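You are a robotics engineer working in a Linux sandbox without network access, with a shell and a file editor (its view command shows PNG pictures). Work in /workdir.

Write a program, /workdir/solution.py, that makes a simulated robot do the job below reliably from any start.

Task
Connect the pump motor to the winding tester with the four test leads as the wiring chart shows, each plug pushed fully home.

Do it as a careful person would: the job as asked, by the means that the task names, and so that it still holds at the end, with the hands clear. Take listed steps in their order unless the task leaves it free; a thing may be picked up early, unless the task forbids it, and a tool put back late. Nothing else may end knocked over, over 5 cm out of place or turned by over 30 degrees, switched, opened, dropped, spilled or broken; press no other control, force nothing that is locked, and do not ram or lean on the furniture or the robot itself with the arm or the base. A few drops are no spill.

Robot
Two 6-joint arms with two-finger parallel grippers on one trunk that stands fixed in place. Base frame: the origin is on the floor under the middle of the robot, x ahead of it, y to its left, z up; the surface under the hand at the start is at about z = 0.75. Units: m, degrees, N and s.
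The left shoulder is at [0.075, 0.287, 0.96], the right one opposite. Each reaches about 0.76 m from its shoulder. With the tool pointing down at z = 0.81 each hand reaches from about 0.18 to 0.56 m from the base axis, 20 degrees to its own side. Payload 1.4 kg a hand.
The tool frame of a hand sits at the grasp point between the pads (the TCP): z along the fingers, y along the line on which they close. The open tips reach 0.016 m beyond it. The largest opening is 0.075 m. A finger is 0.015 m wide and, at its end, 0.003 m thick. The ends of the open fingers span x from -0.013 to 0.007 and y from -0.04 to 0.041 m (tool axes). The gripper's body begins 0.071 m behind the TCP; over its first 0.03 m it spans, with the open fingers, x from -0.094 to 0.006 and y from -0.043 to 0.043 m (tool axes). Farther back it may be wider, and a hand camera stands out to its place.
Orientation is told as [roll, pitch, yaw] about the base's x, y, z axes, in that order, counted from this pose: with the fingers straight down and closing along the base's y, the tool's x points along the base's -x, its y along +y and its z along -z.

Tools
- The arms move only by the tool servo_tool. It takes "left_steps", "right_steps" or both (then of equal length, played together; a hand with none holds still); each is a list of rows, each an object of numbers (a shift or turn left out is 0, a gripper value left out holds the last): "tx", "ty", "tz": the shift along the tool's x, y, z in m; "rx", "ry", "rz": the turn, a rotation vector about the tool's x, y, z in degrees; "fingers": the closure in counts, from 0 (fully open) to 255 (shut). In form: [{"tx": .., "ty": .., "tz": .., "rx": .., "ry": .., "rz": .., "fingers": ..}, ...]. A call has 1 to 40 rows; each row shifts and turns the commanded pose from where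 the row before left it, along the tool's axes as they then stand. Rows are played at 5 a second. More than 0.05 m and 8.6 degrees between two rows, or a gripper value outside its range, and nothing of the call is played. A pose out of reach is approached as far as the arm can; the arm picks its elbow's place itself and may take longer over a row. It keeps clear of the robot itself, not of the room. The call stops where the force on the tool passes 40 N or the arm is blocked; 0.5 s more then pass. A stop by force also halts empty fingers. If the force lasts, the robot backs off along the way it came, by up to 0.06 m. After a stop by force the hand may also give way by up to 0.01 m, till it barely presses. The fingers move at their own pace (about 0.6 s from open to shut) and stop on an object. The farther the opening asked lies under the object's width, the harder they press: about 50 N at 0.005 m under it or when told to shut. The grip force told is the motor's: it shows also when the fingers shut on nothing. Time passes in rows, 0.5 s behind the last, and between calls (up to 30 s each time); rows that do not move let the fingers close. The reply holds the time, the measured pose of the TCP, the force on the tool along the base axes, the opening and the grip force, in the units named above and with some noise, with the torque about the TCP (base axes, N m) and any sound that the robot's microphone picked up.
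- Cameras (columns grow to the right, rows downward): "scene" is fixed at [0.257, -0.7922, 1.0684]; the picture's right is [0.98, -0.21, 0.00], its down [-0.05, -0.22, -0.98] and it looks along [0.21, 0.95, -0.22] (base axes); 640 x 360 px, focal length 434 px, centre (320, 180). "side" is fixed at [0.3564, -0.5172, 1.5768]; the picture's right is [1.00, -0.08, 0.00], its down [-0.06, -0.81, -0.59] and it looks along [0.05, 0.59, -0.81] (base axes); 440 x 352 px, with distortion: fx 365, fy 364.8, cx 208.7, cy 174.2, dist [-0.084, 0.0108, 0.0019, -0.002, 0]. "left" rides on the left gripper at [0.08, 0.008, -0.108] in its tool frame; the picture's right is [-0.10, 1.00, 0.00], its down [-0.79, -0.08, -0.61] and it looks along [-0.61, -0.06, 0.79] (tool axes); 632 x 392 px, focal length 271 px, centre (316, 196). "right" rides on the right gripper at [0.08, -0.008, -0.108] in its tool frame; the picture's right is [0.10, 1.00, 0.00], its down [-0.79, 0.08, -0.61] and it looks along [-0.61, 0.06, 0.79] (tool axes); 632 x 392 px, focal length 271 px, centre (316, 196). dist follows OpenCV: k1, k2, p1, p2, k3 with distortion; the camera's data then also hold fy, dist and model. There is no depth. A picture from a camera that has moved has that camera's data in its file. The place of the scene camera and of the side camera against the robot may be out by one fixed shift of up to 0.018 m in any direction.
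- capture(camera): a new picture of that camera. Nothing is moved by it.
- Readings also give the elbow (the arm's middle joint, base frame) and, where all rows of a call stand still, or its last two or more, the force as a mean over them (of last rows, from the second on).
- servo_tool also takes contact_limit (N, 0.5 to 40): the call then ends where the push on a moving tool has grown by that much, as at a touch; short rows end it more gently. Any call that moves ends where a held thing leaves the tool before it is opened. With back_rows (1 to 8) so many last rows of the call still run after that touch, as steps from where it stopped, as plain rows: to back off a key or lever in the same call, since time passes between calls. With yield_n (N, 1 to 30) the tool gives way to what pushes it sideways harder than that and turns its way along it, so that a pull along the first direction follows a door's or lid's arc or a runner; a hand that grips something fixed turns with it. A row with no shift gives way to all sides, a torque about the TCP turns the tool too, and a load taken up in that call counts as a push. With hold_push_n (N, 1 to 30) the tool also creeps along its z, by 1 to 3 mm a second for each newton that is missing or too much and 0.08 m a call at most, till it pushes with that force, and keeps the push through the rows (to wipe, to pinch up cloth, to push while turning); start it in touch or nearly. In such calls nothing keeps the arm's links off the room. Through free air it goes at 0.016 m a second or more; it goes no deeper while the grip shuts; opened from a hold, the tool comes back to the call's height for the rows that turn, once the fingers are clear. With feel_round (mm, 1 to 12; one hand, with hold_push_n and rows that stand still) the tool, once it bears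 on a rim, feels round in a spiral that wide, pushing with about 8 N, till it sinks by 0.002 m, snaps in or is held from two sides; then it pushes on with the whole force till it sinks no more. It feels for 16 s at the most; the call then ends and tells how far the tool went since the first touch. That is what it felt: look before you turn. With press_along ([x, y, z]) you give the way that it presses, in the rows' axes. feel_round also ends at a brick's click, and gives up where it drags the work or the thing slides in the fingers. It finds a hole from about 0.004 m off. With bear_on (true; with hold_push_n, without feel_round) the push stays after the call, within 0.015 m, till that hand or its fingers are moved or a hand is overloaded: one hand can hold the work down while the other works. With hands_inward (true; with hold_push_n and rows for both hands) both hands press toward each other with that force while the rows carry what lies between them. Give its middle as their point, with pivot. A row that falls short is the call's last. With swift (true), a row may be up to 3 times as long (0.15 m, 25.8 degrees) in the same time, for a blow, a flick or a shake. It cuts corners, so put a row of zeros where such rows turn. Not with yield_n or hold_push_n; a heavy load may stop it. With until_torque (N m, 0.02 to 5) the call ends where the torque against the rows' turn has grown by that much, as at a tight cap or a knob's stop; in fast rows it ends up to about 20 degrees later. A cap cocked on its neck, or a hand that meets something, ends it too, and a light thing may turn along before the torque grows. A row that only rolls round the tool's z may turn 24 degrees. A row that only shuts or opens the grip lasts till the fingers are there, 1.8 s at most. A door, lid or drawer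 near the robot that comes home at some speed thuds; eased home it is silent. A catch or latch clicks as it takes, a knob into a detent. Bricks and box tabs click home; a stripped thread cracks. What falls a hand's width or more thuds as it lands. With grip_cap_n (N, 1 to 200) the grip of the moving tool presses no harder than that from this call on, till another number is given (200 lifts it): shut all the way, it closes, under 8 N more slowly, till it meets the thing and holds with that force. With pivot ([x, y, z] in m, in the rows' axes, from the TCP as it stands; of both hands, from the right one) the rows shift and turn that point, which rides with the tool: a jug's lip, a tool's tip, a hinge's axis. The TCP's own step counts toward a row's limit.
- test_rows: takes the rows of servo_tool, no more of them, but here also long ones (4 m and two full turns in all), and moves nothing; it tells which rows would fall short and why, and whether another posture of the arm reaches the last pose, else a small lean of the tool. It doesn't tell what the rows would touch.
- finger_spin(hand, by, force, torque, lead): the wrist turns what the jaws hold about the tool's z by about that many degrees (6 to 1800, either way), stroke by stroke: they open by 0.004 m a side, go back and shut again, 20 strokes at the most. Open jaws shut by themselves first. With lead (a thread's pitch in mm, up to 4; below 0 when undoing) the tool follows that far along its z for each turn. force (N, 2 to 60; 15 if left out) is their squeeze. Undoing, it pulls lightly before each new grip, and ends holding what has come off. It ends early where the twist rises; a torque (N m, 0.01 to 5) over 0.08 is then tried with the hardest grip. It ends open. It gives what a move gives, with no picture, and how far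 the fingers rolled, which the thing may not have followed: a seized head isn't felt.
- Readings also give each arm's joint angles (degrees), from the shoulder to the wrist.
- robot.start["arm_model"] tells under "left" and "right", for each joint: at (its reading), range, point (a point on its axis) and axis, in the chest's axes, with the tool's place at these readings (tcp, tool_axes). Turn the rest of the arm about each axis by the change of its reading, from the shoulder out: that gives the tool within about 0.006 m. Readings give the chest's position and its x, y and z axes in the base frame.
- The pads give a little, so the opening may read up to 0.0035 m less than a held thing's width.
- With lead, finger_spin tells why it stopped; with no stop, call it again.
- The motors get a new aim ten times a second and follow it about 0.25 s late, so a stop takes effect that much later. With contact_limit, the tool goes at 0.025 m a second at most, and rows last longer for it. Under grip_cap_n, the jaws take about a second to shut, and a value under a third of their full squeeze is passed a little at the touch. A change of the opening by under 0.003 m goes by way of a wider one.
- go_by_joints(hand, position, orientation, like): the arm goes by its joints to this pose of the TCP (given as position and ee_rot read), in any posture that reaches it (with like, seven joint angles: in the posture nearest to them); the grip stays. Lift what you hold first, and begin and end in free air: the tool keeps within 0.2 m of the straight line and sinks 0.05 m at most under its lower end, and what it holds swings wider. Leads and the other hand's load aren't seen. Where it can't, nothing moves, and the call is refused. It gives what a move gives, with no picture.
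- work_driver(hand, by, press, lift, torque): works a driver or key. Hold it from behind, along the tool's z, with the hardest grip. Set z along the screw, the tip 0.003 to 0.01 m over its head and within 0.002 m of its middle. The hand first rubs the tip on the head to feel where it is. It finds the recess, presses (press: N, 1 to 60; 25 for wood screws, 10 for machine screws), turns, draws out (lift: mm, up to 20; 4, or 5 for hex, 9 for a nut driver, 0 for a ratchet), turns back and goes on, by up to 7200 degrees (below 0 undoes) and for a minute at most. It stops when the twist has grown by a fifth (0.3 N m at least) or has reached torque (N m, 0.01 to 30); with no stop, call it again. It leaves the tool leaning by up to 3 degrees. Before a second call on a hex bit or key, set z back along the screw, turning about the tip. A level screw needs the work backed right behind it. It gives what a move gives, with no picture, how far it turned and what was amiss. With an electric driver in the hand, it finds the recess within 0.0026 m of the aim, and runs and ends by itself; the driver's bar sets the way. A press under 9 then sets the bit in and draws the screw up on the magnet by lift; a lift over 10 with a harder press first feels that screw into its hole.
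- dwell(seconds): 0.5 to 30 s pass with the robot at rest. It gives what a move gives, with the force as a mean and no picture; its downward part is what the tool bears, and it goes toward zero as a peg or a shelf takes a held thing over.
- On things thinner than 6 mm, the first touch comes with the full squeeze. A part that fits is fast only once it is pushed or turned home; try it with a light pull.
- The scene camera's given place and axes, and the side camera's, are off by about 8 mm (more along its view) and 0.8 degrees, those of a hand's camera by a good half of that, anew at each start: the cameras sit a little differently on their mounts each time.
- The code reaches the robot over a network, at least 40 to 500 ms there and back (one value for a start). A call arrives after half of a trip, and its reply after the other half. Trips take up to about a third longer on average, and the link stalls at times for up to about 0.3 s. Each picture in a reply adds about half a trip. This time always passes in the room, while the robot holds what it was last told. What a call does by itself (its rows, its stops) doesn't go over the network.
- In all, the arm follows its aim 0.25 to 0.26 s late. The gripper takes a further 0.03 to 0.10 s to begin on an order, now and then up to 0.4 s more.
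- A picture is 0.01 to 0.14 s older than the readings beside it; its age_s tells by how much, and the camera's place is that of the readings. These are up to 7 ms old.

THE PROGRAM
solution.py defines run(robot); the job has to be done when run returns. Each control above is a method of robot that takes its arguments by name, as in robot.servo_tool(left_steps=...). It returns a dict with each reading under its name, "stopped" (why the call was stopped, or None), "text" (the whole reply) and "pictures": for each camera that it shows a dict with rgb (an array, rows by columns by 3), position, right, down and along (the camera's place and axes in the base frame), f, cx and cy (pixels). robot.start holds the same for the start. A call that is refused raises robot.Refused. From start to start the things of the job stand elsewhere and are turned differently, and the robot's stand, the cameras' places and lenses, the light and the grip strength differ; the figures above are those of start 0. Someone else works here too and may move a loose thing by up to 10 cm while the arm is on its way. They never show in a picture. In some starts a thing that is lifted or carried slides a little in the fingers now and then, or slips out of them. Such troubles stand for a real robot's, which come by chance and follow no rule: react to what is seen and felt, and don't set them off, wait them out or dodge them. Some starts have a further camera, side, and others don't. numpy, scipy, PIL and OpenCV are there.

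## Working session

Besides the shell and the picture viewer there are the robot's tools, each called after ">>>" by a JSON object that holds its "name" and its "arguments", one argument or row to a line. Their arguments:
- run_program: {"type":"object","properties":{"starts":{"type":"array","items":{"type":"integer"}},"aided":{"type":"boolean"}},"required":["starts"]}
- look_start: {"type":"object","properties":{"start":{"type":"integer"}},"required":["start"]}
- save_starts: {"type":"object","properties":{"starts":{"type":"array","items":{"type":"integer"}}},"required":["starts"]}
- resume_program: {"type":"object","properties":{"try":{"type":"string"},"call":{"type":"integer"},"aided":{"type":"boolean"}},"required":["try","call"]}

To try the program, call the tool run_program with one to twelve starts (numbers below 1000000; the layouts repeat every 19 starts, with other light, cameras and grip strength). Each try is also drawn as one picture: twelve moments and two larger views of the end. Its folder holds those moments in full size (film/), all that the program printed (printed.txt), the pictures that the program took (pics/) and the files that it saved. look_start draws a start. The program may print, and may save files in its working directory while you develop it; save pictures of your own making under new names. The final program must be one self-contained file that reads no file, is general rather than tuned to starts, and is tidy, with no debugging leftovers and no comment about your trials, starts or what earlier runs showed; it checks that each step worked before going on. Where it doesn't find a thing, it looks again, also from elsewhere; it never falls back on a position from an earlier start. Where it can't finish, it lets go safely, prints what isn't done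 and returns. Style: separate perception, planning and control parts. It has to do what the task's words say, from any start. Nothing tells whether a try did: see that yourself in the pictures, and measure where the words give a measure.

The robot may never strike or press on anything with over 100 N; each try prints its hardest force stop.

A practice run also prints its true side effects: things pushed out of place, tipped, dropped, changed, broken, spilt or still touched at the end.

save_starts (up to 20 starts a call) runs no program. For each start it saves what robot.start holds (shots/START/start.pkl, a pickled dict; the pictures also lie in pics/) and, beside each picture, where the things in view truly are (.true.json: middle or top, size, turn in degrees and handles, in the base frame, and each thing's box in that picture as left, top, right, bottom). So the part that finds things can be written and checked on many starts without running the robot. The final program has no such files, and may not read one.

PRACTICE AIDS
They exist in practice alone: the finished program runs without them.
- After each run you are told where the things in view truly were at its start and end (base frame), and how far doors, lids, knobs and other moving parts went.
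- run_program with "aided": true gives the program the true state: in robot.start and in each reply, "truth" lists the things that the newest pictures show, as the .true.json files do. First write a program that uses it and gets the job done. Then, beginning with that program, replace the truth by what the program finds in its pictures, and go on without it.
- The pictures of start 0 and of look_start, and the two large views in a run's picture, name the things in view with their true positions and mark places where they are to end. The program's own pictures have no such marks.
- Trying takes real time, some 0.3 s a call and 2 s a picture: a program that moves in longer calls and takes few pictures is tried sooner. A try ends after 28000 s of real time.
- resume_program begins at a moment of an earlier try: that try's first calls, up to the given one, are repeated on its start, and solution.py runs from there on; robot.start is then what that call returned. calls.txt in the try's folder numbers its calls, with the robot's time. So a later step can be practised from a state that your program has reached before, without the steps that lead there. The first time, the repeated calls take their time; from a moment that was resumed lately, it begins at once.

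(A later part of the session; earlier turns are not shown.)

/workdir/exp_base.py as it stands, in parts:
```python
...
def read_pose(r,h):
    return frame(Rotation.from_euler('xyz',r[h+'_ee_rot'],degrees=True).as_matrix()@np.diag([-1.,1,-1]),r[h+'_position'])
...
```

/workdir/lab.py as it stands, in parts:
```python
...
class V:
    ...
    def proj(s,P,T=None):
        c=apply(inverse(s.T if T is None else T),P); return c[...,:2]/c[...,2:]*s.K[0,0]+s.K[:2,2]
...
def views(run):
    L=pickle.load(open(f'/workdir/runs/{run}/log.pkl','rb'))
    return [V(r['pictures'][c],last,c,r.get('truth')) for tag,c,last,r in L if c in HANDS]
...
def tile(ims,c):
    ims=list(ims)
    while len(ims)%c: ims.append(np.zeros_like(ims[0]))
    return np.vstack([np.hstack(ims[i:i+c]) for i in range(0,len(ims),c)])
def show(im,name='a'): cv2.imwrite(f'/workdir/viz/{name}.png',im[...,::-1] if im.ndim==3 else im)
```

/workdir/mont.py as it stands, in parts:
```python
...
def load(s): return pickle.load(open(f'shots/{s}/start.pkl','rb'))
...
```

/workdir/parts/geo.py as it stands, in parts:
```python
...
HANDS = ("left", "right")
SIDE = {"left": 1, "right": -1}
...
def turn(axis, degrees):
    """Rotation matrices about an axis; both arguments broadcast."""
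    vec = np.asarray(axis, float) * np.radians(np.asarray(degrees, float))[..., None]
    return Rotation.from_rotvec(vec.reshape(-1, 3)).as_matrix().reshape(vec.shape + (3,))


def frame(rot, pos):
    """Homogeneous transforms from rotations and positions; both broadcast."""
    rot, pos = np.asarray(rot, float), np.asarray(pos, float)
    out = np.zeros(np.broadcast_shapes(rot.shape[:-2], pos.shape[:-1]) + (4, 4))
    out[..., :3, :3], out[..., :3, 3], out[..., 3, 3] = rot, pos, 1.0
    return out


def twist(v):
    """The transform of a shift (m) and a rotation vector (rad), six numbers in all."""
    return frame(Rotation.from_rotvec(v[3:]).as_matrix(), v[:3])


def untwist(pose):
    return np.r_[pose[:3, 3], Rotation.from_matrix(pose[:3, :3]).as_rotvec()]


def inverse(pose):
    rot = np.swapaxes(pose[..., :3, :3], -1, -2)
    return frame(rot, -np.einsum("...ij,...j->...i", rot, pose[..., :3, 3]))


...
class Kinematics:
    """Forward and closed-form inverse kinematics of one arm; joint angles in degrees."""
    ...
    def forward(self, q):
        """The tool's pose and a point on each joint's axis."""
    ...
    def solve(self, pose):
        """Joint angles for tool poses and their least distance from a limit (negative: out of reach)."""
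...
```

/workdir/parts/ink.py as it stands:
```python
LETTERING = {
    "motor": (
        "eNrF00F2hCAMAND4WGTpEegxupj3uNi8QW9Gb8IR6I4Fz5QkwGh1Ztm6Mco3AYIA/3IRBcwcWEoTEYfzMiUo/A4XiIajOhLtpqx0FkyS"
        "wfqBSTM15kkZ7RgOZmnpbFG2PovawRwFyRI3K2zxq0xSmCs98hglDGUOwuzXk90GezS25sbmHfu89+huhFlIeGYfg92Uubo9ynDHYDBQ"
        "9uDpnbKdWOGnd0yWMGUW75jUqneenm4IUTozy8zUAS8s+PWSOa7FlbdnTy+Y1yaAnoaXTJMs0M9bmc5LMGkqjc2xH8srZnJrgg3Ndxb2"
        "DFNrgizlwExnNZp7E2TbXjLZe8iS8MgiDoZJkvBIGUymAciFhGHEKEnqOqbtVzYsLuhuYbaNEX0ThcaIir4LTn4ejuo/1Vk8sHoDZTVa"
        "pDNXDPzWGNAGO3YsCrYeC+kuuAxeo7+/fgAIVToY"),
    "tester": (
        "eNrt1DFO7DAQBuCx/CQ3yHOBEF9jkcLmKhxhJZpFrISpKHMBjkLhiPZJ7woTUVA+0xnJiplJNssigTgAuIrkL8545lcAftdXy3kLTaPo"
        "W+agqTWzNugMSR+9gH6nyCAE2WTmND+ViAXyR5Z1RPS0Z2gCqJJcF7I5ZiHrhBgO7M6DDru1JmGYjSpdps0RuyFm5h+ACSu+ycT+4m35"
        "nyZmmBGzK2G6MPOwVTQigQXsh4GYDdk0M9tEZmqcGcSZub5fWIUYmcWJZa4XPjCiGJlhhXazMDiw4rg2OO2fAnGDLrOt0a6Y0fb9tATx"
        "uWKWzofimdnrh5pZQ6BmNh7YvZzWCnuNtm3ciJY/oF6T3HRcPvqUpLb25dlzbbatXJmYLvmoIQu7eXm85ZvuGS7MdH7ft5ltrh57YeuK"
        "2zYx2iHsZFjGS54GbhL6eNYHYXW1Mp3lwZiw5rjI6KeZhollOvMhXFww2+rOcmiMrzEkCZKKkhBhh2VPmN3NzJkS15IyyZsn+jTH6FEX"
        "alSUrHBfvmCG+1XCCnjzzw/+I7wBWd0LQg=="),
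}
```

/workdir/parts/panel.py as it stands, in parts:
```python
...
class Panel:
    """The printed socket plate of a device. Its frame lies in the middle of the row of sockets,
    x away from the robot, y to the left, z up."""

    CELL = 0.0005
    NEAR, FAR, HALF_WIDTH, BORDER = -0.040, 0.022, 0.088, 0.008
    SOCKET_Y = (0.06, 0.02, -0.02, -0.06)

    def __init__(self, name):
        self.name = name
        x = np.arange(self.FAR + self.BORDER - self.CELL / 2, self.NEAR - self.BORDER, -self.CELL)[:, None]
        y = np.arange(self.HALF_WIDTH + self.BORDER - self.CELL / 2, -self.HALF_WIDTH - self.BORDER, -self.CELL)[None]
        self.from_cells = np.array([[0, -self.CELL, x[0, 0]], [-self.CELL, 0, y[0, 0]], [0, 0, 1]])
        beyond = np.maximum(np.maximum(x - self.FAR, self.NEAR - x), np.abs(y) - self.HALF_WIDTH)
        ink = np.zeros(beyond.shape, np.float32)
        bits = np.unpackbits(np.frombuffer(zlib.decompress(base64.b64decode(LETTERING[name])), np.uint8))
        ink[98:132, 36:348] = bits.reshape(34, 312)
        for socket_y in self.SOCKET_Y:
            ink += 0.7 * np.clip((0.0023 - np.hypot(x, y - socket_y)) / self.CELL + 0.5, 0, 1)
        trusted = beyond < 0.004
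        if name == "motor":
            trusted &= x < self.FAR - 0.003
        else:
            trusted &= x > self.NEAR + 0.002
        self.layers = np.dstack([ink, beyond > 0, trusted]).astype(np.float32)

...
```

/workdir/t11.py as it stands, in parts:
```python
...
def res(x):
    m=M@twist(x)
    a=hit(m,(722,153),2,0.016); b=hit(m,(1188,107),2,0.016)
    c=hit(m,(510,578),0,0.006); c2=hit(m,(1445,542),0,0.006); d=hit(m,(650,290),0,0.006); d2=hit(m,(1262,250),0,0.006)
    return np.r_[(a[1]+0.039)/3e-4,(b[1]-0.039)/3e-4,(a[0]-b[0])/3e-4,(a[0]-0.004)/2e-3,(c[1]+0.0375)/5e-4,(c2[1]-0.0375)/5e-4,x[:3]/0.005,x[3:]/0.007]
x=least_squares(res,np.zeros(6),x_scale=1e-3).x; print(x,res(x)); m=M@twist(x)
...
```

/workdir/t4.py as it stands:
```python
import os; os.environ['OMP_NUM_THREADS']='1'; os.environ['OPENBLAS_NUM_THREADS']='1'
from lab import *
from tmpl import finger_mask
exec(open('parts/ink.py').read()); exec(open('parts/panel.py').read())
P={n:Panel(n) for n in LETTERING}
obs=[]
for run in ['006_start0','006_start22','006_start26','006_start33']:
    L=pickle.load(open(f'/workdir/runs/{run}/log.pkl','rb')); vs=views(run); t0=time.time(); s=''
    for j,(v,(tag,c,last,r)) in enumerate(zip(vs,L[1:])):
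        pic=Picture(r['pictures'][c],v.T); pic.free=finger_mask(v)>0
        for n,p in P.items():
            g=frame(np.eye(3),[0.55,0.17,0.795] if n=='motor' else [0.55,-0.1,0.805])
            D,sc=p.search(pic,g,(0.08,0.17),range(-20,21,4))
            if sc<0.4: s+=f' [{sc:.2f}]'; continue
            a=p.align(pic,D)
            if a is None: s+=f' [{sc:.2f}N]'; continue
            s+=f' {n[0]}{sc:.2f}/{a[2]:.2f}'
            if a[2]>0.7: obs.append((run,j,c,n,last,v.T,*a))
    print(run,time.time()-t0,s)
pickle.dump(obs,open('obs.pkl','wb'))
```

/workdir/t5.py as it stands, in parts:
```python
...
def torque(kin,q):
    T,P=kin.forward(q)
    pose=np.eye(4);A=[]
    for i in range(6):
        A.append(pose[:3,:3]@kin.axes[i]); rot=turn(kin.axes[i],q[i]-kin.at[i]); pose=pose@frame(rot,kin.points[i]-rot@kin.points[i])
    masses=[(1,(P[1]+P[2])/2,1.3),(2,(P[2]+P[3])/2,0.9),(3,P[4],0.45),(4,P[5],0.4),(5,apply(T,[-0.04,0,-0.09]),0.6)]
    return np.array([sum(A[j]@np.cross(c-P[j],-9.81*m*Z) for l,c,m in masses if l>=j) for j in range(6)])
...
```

```bash
cd /workdir; cat > t12.py <<'E'
from lab import *
from scipy.optimize import least_squares
for run in ['006_start0','006_start22','006_start26']:
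  vs=views(run)
  for h in HANDS:
    W=[w for w in vs if w.h==h]; R=np.array([read_pose(w.last,h) for w in W]); C=np.array([w.T[:3,3] for w in W])
    A=np.concatenate([R[:,:3,:3],np.tile(np.eye(3),(len(W),1,1))],2).reshape(-1,6); b=(C-R[:,:3,3]).ravel()
    x=np.linalg.lstsq(A,b,rcond=None)[0]; print(run,h,x,(A@x-b).std())
# finger tips
def wedge(tipL):
    pass
out=[]
for s in range(19):
    st=pickle.load(open(f'shots/{s}/start.pkl','rb'))
    for h in HANDS:
        v=V(st['pictures'][h]); M=inverse(read_pose(st,h))@v.T; M[:3,3]=[0.0796,0.008*SIDE[h],-0.1074]
        g=cv2.GaussianBlur(v.rgb.astype(np.float32),(0,0),0.7); sat=(g.max(2)-g.min(2))/(g.max(2)+10)
        P=[]
        for sg in (-1,1):
            u=v.proj(np.array([0.0,sg*0.039,0.016]),M); d=v.proj(np.array([-0.01,sg*0.039,-0.03]),M)
            dark=cv2.morphologyEx((sat<0.35).astype(np.uint8),cv2.MORPH_OPEN,np.ones((3,3)))
            x0,y0=int(u[0])-35,int(u[1])-35; w=dark[y0:y0+75,x0:x0+70]
            n,lab=cv2.connectedComponents(w); l=np.bincount(lab[-3][lab[-3]>0]).argmax(); ys,xs=np.nonzero(lab==l); top=ys.min()
            width=(ys==top+8).sum()
            if top==0 or width>16: break
            p=np.array([xs[ys<=top+1].mean()+x0,top-0.5+y0]); P.append(np.r_[(p-v.K[:2,2])/v.K[0,0],1])
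        if len(P)<2: continue
        r=np.array(P)@M[:3,:3].T; H=M[:3,3]+r*(0.016-M[2,3])/r[:,2:]
        out.append(H.ravel()); print(s,h,(H[:,:2]*1000).round(1).ravel())
print(np.mean(out,0),np.std(out,0),len(out))
E
python t12.py
```

```text
006_start0 left [ 0.0798  0.0078 -0.1081 -0.0003 -0.0011 -0.0005] 0.00015912455195284068
006_start0 right [ 0.0802 -0.0078 -0.1072  0.0002 -0.0006 -0.0005] 0.00014181723816161733
006_start22 left [ 0.0798  0.0078 -0.1079  0.0005  0.001  -0.0002] 0.00012049570565897326
006_start22 right [ 0.0798 -0.0077 -0.1079 -0.0002  0.0002 -0.0007] 0.0001714627037591743
006_start26 left [ 0.0798  0.0078 -0.108   0.0012 -0.0004 -0.0004] 0.00011880263151272603
006_start26 right [ 0.0798 -0.0078 -0.1076  0.0002  0.0002 -0.0005] 0.00011726945882429333
0 left [  1.1 -34.4   1.3  46.9]
0 right [ 12.8 -37.6  12.2  39.5]
1 left [ 11.1 -35.8  10.7  40.8]
2 right [  6.7 -36.5   6.5  36.3]
3 left [  3.5 -33.9   3.8  46.4]
3 right [  4.9 -45.3   5.7  31.5]
4 left [  7.6 -33.6   7.7  45.7]
4 right [  7.1 -38.4   7.3  37.5]
5 left [  6.7 -36.1   6.1  44.1]
5 right [  5.  -38.    4.4  39.1]
6 left [  7.9 -41.2   7.7  41. ]
6 right [  3.9 -38.8   5.1  38.6]
7 left [  9.6 -39.1   9.4  36.6]
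7 right [ -3.9 -45.3  -3.5  39.2]
9 left [  4.6 -37.    4.3  41.8]
9 right [  6.3 -38.4   5.8  38.6]
10 left [  7.3 -34.    6.9  43.8]
11 left [ 12.1 -45.2  11.2  36.4]
12 right [ 11.7 -42.5  11.5  33.2]
13 left [  8.3 -41.6   8.5  38.9]
13 right [  2.5 -42.2   2.3  38.2]
14 left [  5.8 -38.5   6.2  37.8]
14 right [  9.3 -36.    8.4  41.2]
15 left [  1.2 -38.3   1.9  38.7]
16 left [  1.7 -36.2   2.8  42.1]
16 right [ -3.5 -39.4  -4.   38.7]
17 right [  2.1 -39.8   2.7  36.6]
18 right [ 10.  -38.9  11.2  40.7]
[ 0.0058 -0.0386  0.016   0.0059  0.0396  0.016 ] [0.0042 0.0033 0.     0.004  0.0035 0.    ] 28
```

```bash
cd /workdir; sed -i 's/(a\[0\]-0.004)\/2e-3/(a[0]-0.0058)\/2e-4/' t11.py; python t11.py | tail -27; OMP_NUM_THREADS=1 python t5.py | sed -n '/== offs+sag$/,/gain/p'; python - <<'E'
import json,glob,numpy as np
for s in range(19):
    T=json.load(open(f'/workdir/shots/{s}/pics/000_scene.true.json')) if glob.glob(f'/workdir/shots/{s}/pics/000_scene.true.json') else None
    if T is None: print(glob.glob(f'/workdir/shots/{s}/*')); break
    T=T if isinstance(T,list) else T.get('things',T)
    print(s,[(t['centre'],t['yaw']) for t in T if 'chart' in t['name']])
E
```

```text
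 [ 0.0809  0.0085 -0.1076]
 [ 0.0806  0.0074 -0.1074]]
[-0.0015  0.0045  0.0116  0.0434 -0.0055  0.0128] [ 2.7208 -2.6751  0.3213 -2.2681 -4.6372  4.6111 -0.2912  0.8915  2.3233  6.1964 -0.7848  1.8281]
tip [ 0.0053 -0.0382  0.016 ]
tip [0.0053 0.0382 0.016 ]
front (712, 156) [ 0.006  -0.0392  0.0141]
front (690, 188) [ 0.006  -0.0404  0.0046]
front (640, 255) [ 0.006  -0.0431 -0.0121]
front (500, 388) [ 0.006  -0.0521 -0.0359]
front (360, 515) [ 0.006  -0.0589 -0.0521]
front (316, 592) [ 0.006  -0.0581 -0.0602]
front (510, 578) [ 0.006  -0.0398 -0.0601]
front (1196, 112) [0.006  0.0386 0.0127]
front (1230, 155) [ 0.006   0.04   -0.0008]
front (1270, 198) [ 0.006   0.042  -0.0123]
front (1555, 402) [ 0.006   0.0561 -0.0492]
front (1650, 532) [ 0.006   0.0554 -0.0627]
front (1714, 603) [ 0.006   0.0559 -0.0686]
back (730, 156) [ 0.0039 -0.0375  0.0173]
back (743, 190) [-0.0037 -0.0375  0.0185]
back (747, 260) [-0.0129 -0.0375  0.0103]
back (745, 450) [-0.0318 -0.0375 -0.0153]
back (744, 695) [-0.0533 -0.0375 -0.043 ]
back (1180, 110) [0.0037 0.0375 0.0181]
back (1177, 140) [-0.0023  0.0375  0.0189]
back (1185, 215) [-0.0123  0.0375  0.0109]
back (1238, 555) [-0.0461  0.0375 -0.0302]
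== offs+sag
006_start0 40 rms [0.62 1.22 0.73 0.32 0.56 0.18] max [1.8 2.8 2.1 0.8 1.4 0.5] z 0.7900762434320424 0.795093679437949
      [ 0.9  0.3 -1.9 -1.9  0.7 -1.3] [-5.8 -5.1  3.2] [-0.1 -0.2  0.3] [0.   0.02 0.44 0.11 0.83 0.08]
      [-1.1  2.5 -2.3  1.1  0.2 -1.1] [-1.   5.6 -0.5] [-0.3 -0.3 -0.4] [ 0.   -0.03  0.24  0.29 -0.24  0.13]
      mean by dev [array([-0.01, -0.03, -0.03,  0.04,  0.31, -0.  ]), array([ 0.  , -0.07,  0.03, -0.29,  0.61,  0.  ])]
006_start22 39 rms [0.73 1.25 0.81 0.3  0.75 0.21] max [1.8 3.9 1.9 0.7 1.6 0.8] z 0.7920051370329602 0.7976899170109555
      [-1.   1.1 -1.9 -1.1 -1.9  0.3] [-1.9 -0.2  8.1] [0.2 0.1 0.1] [ 0.   -0.    0.23  0.26  1.22 -0.07]
      [ 0.6  1.3 -1.7 -3.   1.  -4.2] [ 4.4  6.  -2.8] [ 0.1  0.3 -0.7] [ 0.    0.01  0.25 -0.15  0.02  0.06]
      mean by dev [array([-0.02, -0.21, -0.04, -0.06,  0.36,  0.01]), array([-0.04, -0.11,  0.01, -0.16,  0.92,  0.  ])]
006_start26 39 rms [0.65 1.37 0.67 0.28 0.41 0.16] max [1.5 3.6 1.7 0.9 0.9 0.5] z 0.7956185875736812 0.8002768937342871
      [-0.8 -0.2 -1.7 -0.1 -1.7 -1.4] [ 2.7 -2.6  4.7] [ 0.3 -0.3 -0.1] [ 0.    0.07  0.27  0.58  0.63 -0.04]
      [ 0.1  1.  -1.3  0.   1.7  2.2] [ 1.5 -4.7 -1.4] [-0.4 -0.5 -0. ] [0.   0.01 0.07 0.71 0.56 0.  ]
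      mean by dev [array([ 0.01, -0.05,  0.  , -0.1 ,  0.02, -0.  ]), array([ 0.03, -0.25,  0.05, -0.19,  0.44, -0.  ])]
006_start33 38 rms [0.77 1.03 0.68 0.32 0.85 0.17] max [2.3 2.9 1.8 0.9 2.2 0.3] z 0.7898632245405957 0.7940385646377123
      [ 0.6  0.6 -1.2 -0.2  2.1 -3.9] [ 3.6 -0.2  0.4] [0.6 0.1 0.7] [ 0.    0.01  0.34 -0.37  1.32  0.  ]
      [ 0.7  1.2 -2.  -1.3  0.5 -1.2] [-3.5 -3.1  4.5] [0.2 0.3 0.1] [0.   0.01 0.35 0.07 0.77 0.11]
      mean by dev [array([-0.02, -0.1 ,  0.  , -0.08,  0.51,  0.01]), array([-0.04, -0.02,  0.  , -0.13,  0.91,  0.  ])]
== offs+sag+gain
0 []
1 []
2 []
3 []
4 []
5 []
6 []
7 []
8 []
9 []
10 []
11 []
12 []
13 []
14 []
15 []
16 []
17 []
18 []
```

```bash
cd /workdir; python - <<'E'
s=open('parts/panel.py').read()
s=s.replace("""        self.from_cells = np.array([[0, -self.CELL, x[0, 0]], [-self.CELL, 0, y[0, 0]], [0, 0, 1]])
""","""        self.from_cells = np.array([[0, -self.CELL, x[0, 0]], [-self.CELL, 0, y[0, 0]], [0, 0, 1]])
        self.from_cells[0] *= self.DEPTH_SCALE[name]
""").replace("""    SOCKET_Y = (0.06, 0.02, -0.02, -0.06)
""","""    DEPTH_SCALE = {"motor": 0.993, "tester": 0.985}
    SOCKET_Y = (0.06, 0.02, -0.02, -0.06)
""")
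open('parts/panel.py','w').write(s)
E
python t4.py | cut -c1-60
cat > t13.py <<'E'
import os,sys; os.environ['OMP_NUM_THREADS']='1'; os.environ['OPENBLAS_NUM_THREADS']='1'
from lab import *
exec(open('t5.py').read().split("for mode in")[0].split("obs=pickle.load(open('obs.pkl','rb'))")[1])
obs=pickle.load(open('obs.pkl','rb'))
F={'sag':lambda q,t,d:t*[0.3,0.1,0.3,1,1,1],'play':lambda q,t,d:np.tanh(t/0.03)*0.4,'dir':lambda q,t,d:d*0.3,'gain':lambda q,t,d:(q-[25,35,90,40,90,0])*0.02,
   'sin':lambda q,t,d:np.sin(np.radians(q))*0.7,'cos':lambda q,t,d:np.cos(np.radians(q))*0.7}
for mode in ([],['sag'],['play'],['dir'],['gain'],['sag','play'],['sag','dir'],['play','dir'],['sag','play','dir']):
  print('==',mode); allE=[]
  for run in sorted({o[0] for o in obs}):
    L=pickle.load(open(f'runs/{run}/log.pkl','rb')); st=L[0][2]
    kin={h:Kinematics(st['arm_model'][h],np.array(st['chest position']),SIDE[h]) for h in HANDS}
    O=[o for o in obs if o[0]==run and o[8]>0.88]
    pre=[]
    for _,j,h,n,last,T,C,info,m in O:
        R=read_pose(last,h); q=kin[h].solve(R)[0]
        prev=L[j][2] if j>1 else st
        d=np.clip((q-kin[h].solve(read_pose(prev,h))[0])/1.0,-1,1)
        t=torque(kin[h],q)
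        pre.append((h,n,q,np.array([np.full(6,1.5)]+[F[k](q,t,d) for k in mode]),inverse(kin[h].forward(q)[0])@T,C,info))
    D0={n:np.mean([untwist(o[5]@o[6]) for o in O if o[3]==n],0) for n in ('motor','tester')}
    K=6*(len(mode)+2)
    Q=np.array([p[2] for p in pre]);FF=np.array([p[3] for p in pre]);M=np.array([p[4] for p in pre]);C=np.array([p[5] for p in pre]);H=np.array([p[0] for p in pre]);N=np.array([p[1] for p in pre])
    def res(x,raw=False):
        P=np.zeros((len(pre),4,4))
        for i,h in enumerate(HANDS):
            a=x[i*K:(i+1)*K].reshape(-1,6); k=H==h
            P[k]=kin[h].forward(Q[k]+(FF[k]*a[1:]).sum(1))[0]@M[k]@twist(a[0]*np.r_[[0.005]*3,[0.01]*3])@C[k]
        for i,n in enumerate(D0):
            d=x[2*K+4*i:2*K+4*i+4]; P[N==n]=inverse(frame(turn(Z,np.degrees(D0[n][5])+d[3]),D0[n][:3]+d[:3]*0.001))@P[N==n]
        e=np.c_[P[:,:3,3],Rotation.from_matrix(P[:,:3,:3]).as_rotvec()]
        return e*[1000,1000,1000,57.3,57.3,57.3] if raw else np.r_[np.ravel(e/[0.0005,0.0005,0.0005,0.005,0.01,0.003]),x[:2*K]]
    x=np.zeros(2*K+8); r=res(x); J=np.array([(res(x+1e-3*e)-r)/1e-3 for e in np.eye(len(x))]).T
    for it in range(8):
        r=res(x); w=1/np.sqrt(1+(r/2)**2) if it>1 else np.ones(len(r)); w[-2*K:]=1
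        x=x-np.linalg.solve(J.T@(J*w[:,None])+1e-6*np.eye(len(x)),J.T@(r*w))
    E=res(x,True); allE.append(E)
    if len(mode)==3:
        print(run,'z',D0['motor'][2]+x[2*K+2]/1000,D0['tester'][2]+x[2*K+6]/1000)
        for i in (0,1): print('   ',x[i*K:(i+1)*K].reshape(-1,6)[1:].round(1).tolist())
  E=np.vstack(allE); print('rms',np.sqrt((E**2).mean(0)).round(2),'mean',E.mean(0).round(2))
E
python t13.py
```

```text
006_start0 10.643514394760132  m0.86/0.93 t0.84/0.91 m0.57/0
006_start22 11.65446138381958  m0.77/0.94 t0.72/0.95 m0.87/0
006_start26 9.559471845626831  m0.79/0.94 t0.92/0.94 m0.58/0
006_start33 9.848240852355957  m0.87/0.96 t0.72/0.96 m0.72/0
== []
rms [0.76 1.1  0.88 0.3  0.53 0.18] mean [-0.05 -0.07  0.03 -0.06  0.37  0.01]
== ['sag']
rms [0.7  1.09 0.74 0.28 0.49 0.17] mean [-0.04 -0.07  0.02 -0.08  0.31  0.  ]
== ['play']
rms [0.71 1.06 0.84 0.3  0.55 0.18] mean [-0.04 -0.05  0.03 -0.08  0.39  0.  ]
== ['dir']
rms [0.69 1.06 0.78 0.29 0.5  0.18] mean [-0.03 -0.05  0.02 -0.06  0.34  0.01]
== ['gain']
rms [0.66 1.01 0.76 0.26 0.49 0.18] mean [-0.02 -0.07  0.02 -0.06  0.32  0.  ]
== ['sag', 'play']
rms [0.69 1.07 0.74 0.28 0.48 0.17] mean [-0.03 -0.06  0.03 -0.09  0.29  0.  ]
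== ['sag', 'dir']
rms [0.63 1.03 0.72 0.27 0.49 0.17] mean [-0.03 -0.05  0.02 -0.08  0.31  0.01]
== ['play', 'dir']
rms [0.66 1.01 0.74 0.29 0.51 0.17] mean [-0.02 -0.05  0.01 -0.08  0.35  0.  ]
== ['sag', 'play', 'dir']
006_start0 z 0.7898597987406684 0.7955995760203033
    [[0.8, -0.0, -0.1, -1.1, 0.5, -0.7], [0.0, 0.4, 0.6, 0.1, 0.6, 0.0], [0.0, -0.0, -0.0, -0.3, 0.2, 0.1], [0.1, -0.1, 0.1, 0.0, 0.0, -0.1]]
    [[-0.7, 1.2, -0.8, 0.8, 0.0, -0.6], [0.0, 0.1, 0.5, 0.2, 0.5, -0.0], [0.0, 0.3, -0.2, 0.2, -0.0, -0.1], [-0.1, -0.1, -0.1, 0.0, 0.3, -0.1]]
006_start22 z 0.7921003580216053 0.7985662314180082
    [[-0.4, 0.6, -0.7, -0.6, -1.3, 0.4], [0.0, 0.2, 0.3, 0.3, 0.5, -0.1], [0.0, 0.2, -0.2, -0.2, 0.6, -1.0], [0.0, -0.2, 0.0, 0.1, 0.3, -0.4]]
    [[0.4, 0.3, -0.2, -1.8, 0.6, -2.7], [0.0, 0.5, 0.4, -0.3, 0.6, -0.0], [0.0, 0.1, -0.1, -0.5, -0.1, -0.2], [-0.2, -0.2, -0.1, -0.1, 0.1, -0.1]]
006_start26 z 0.7949646144617509 0.8005056580786309
    [[-0.3, -0.2, -0.0, 0.0, -1.1, -0.9], [0.0, 0.9, -0.0, 0.6, 0.6, -0.0], [0.0, -0.1, -0.0, 0.0, 0.1, -0.5], [0.1, -0.1, 0.0, 0.1, -0.0, -0.2]]
    [[0.1, 0.4, -0.0, 0.1, 1.0, 1.6], [0.0, 0.3, -0.2, 0.5, 0.3, -0.0], [0.0, 0.1, -0.0, 0.0, 0.1, -0.3], [-0.1, -0.2, -0.1, -0.1, 0.1, -0.0]]
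006_start33 z 0.7899688624908529 0.7949141082191554
    [[0.6, 0.5, -0.4, 0.1, 1.5, -2.5], [0.0, 0.3, 0.4, -0.1, 0.6, -0.0], [0.0, 0.1, -0.1, 0.0, 0.6, -0.1], [-0.1, -0.1, 0.2, 0.1, 0.1, -0.1]]
    [[0.4, 0.6, -0.7, -0.7, 0.3, -0.8], [0.0, 0.2, 0.7, 0.1, 1.0, -0.0], [0.0, 0.2, -0.2, -0.2, -0.1, -0.4], [-0.2, -0.1, -0.1, -0.1, 0.0, -0.3]]
rms [0.63 1.   0.7  0.28 0.47 0.16] mean [-0.03 -0.05  0.02 -0.09  0.29  0.  ]
```

```bash
cd /workdir; cat > t14.py <<'E'
from lab import *
HUES = {"red": (340, 375), "yellow": (36, 62), "green": (115, 168), "blue": (212, 245)}
COL={"red":(255,0,0),"yellow":(255,255,0),"green":(0,255,0),"blue":(80,80,255)}
ims=[]
for s,h in [(0,'left'),(2,'right'),(4,'left'),(6,'left'),(7,'left'),(8,'right'),(13,'right'),(16,'right')]:
    st=pickle.load(open(f'shots/{s}/start.pkl','rb')); rgb=st['pictures'][h]['rgb']
    hsv=cv2.cvtColor(cv2.GaussianBlur(rgb.astype(np.float32),(0,0),0.7)/255,cv2.COLOR_RGB2HSV)
    o=np.zeros_like(rgb)
    for c,(lo,hi) in HUES.items(): o[((hsv[...,0]-lo)%360<hi-lo)&(hsv[...,1]>0.42)&(hsv[...,2]>0.08)]=COL[c]
    ims+= [cv2.resize(x[80:215,20:500],None,fx=2,fy=2,interpolation=cv2.INTER_NEAREST) for x in (rgb,o)]
show(tile(ims,2))
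E
python t14.py
```

```text
(no output)
```

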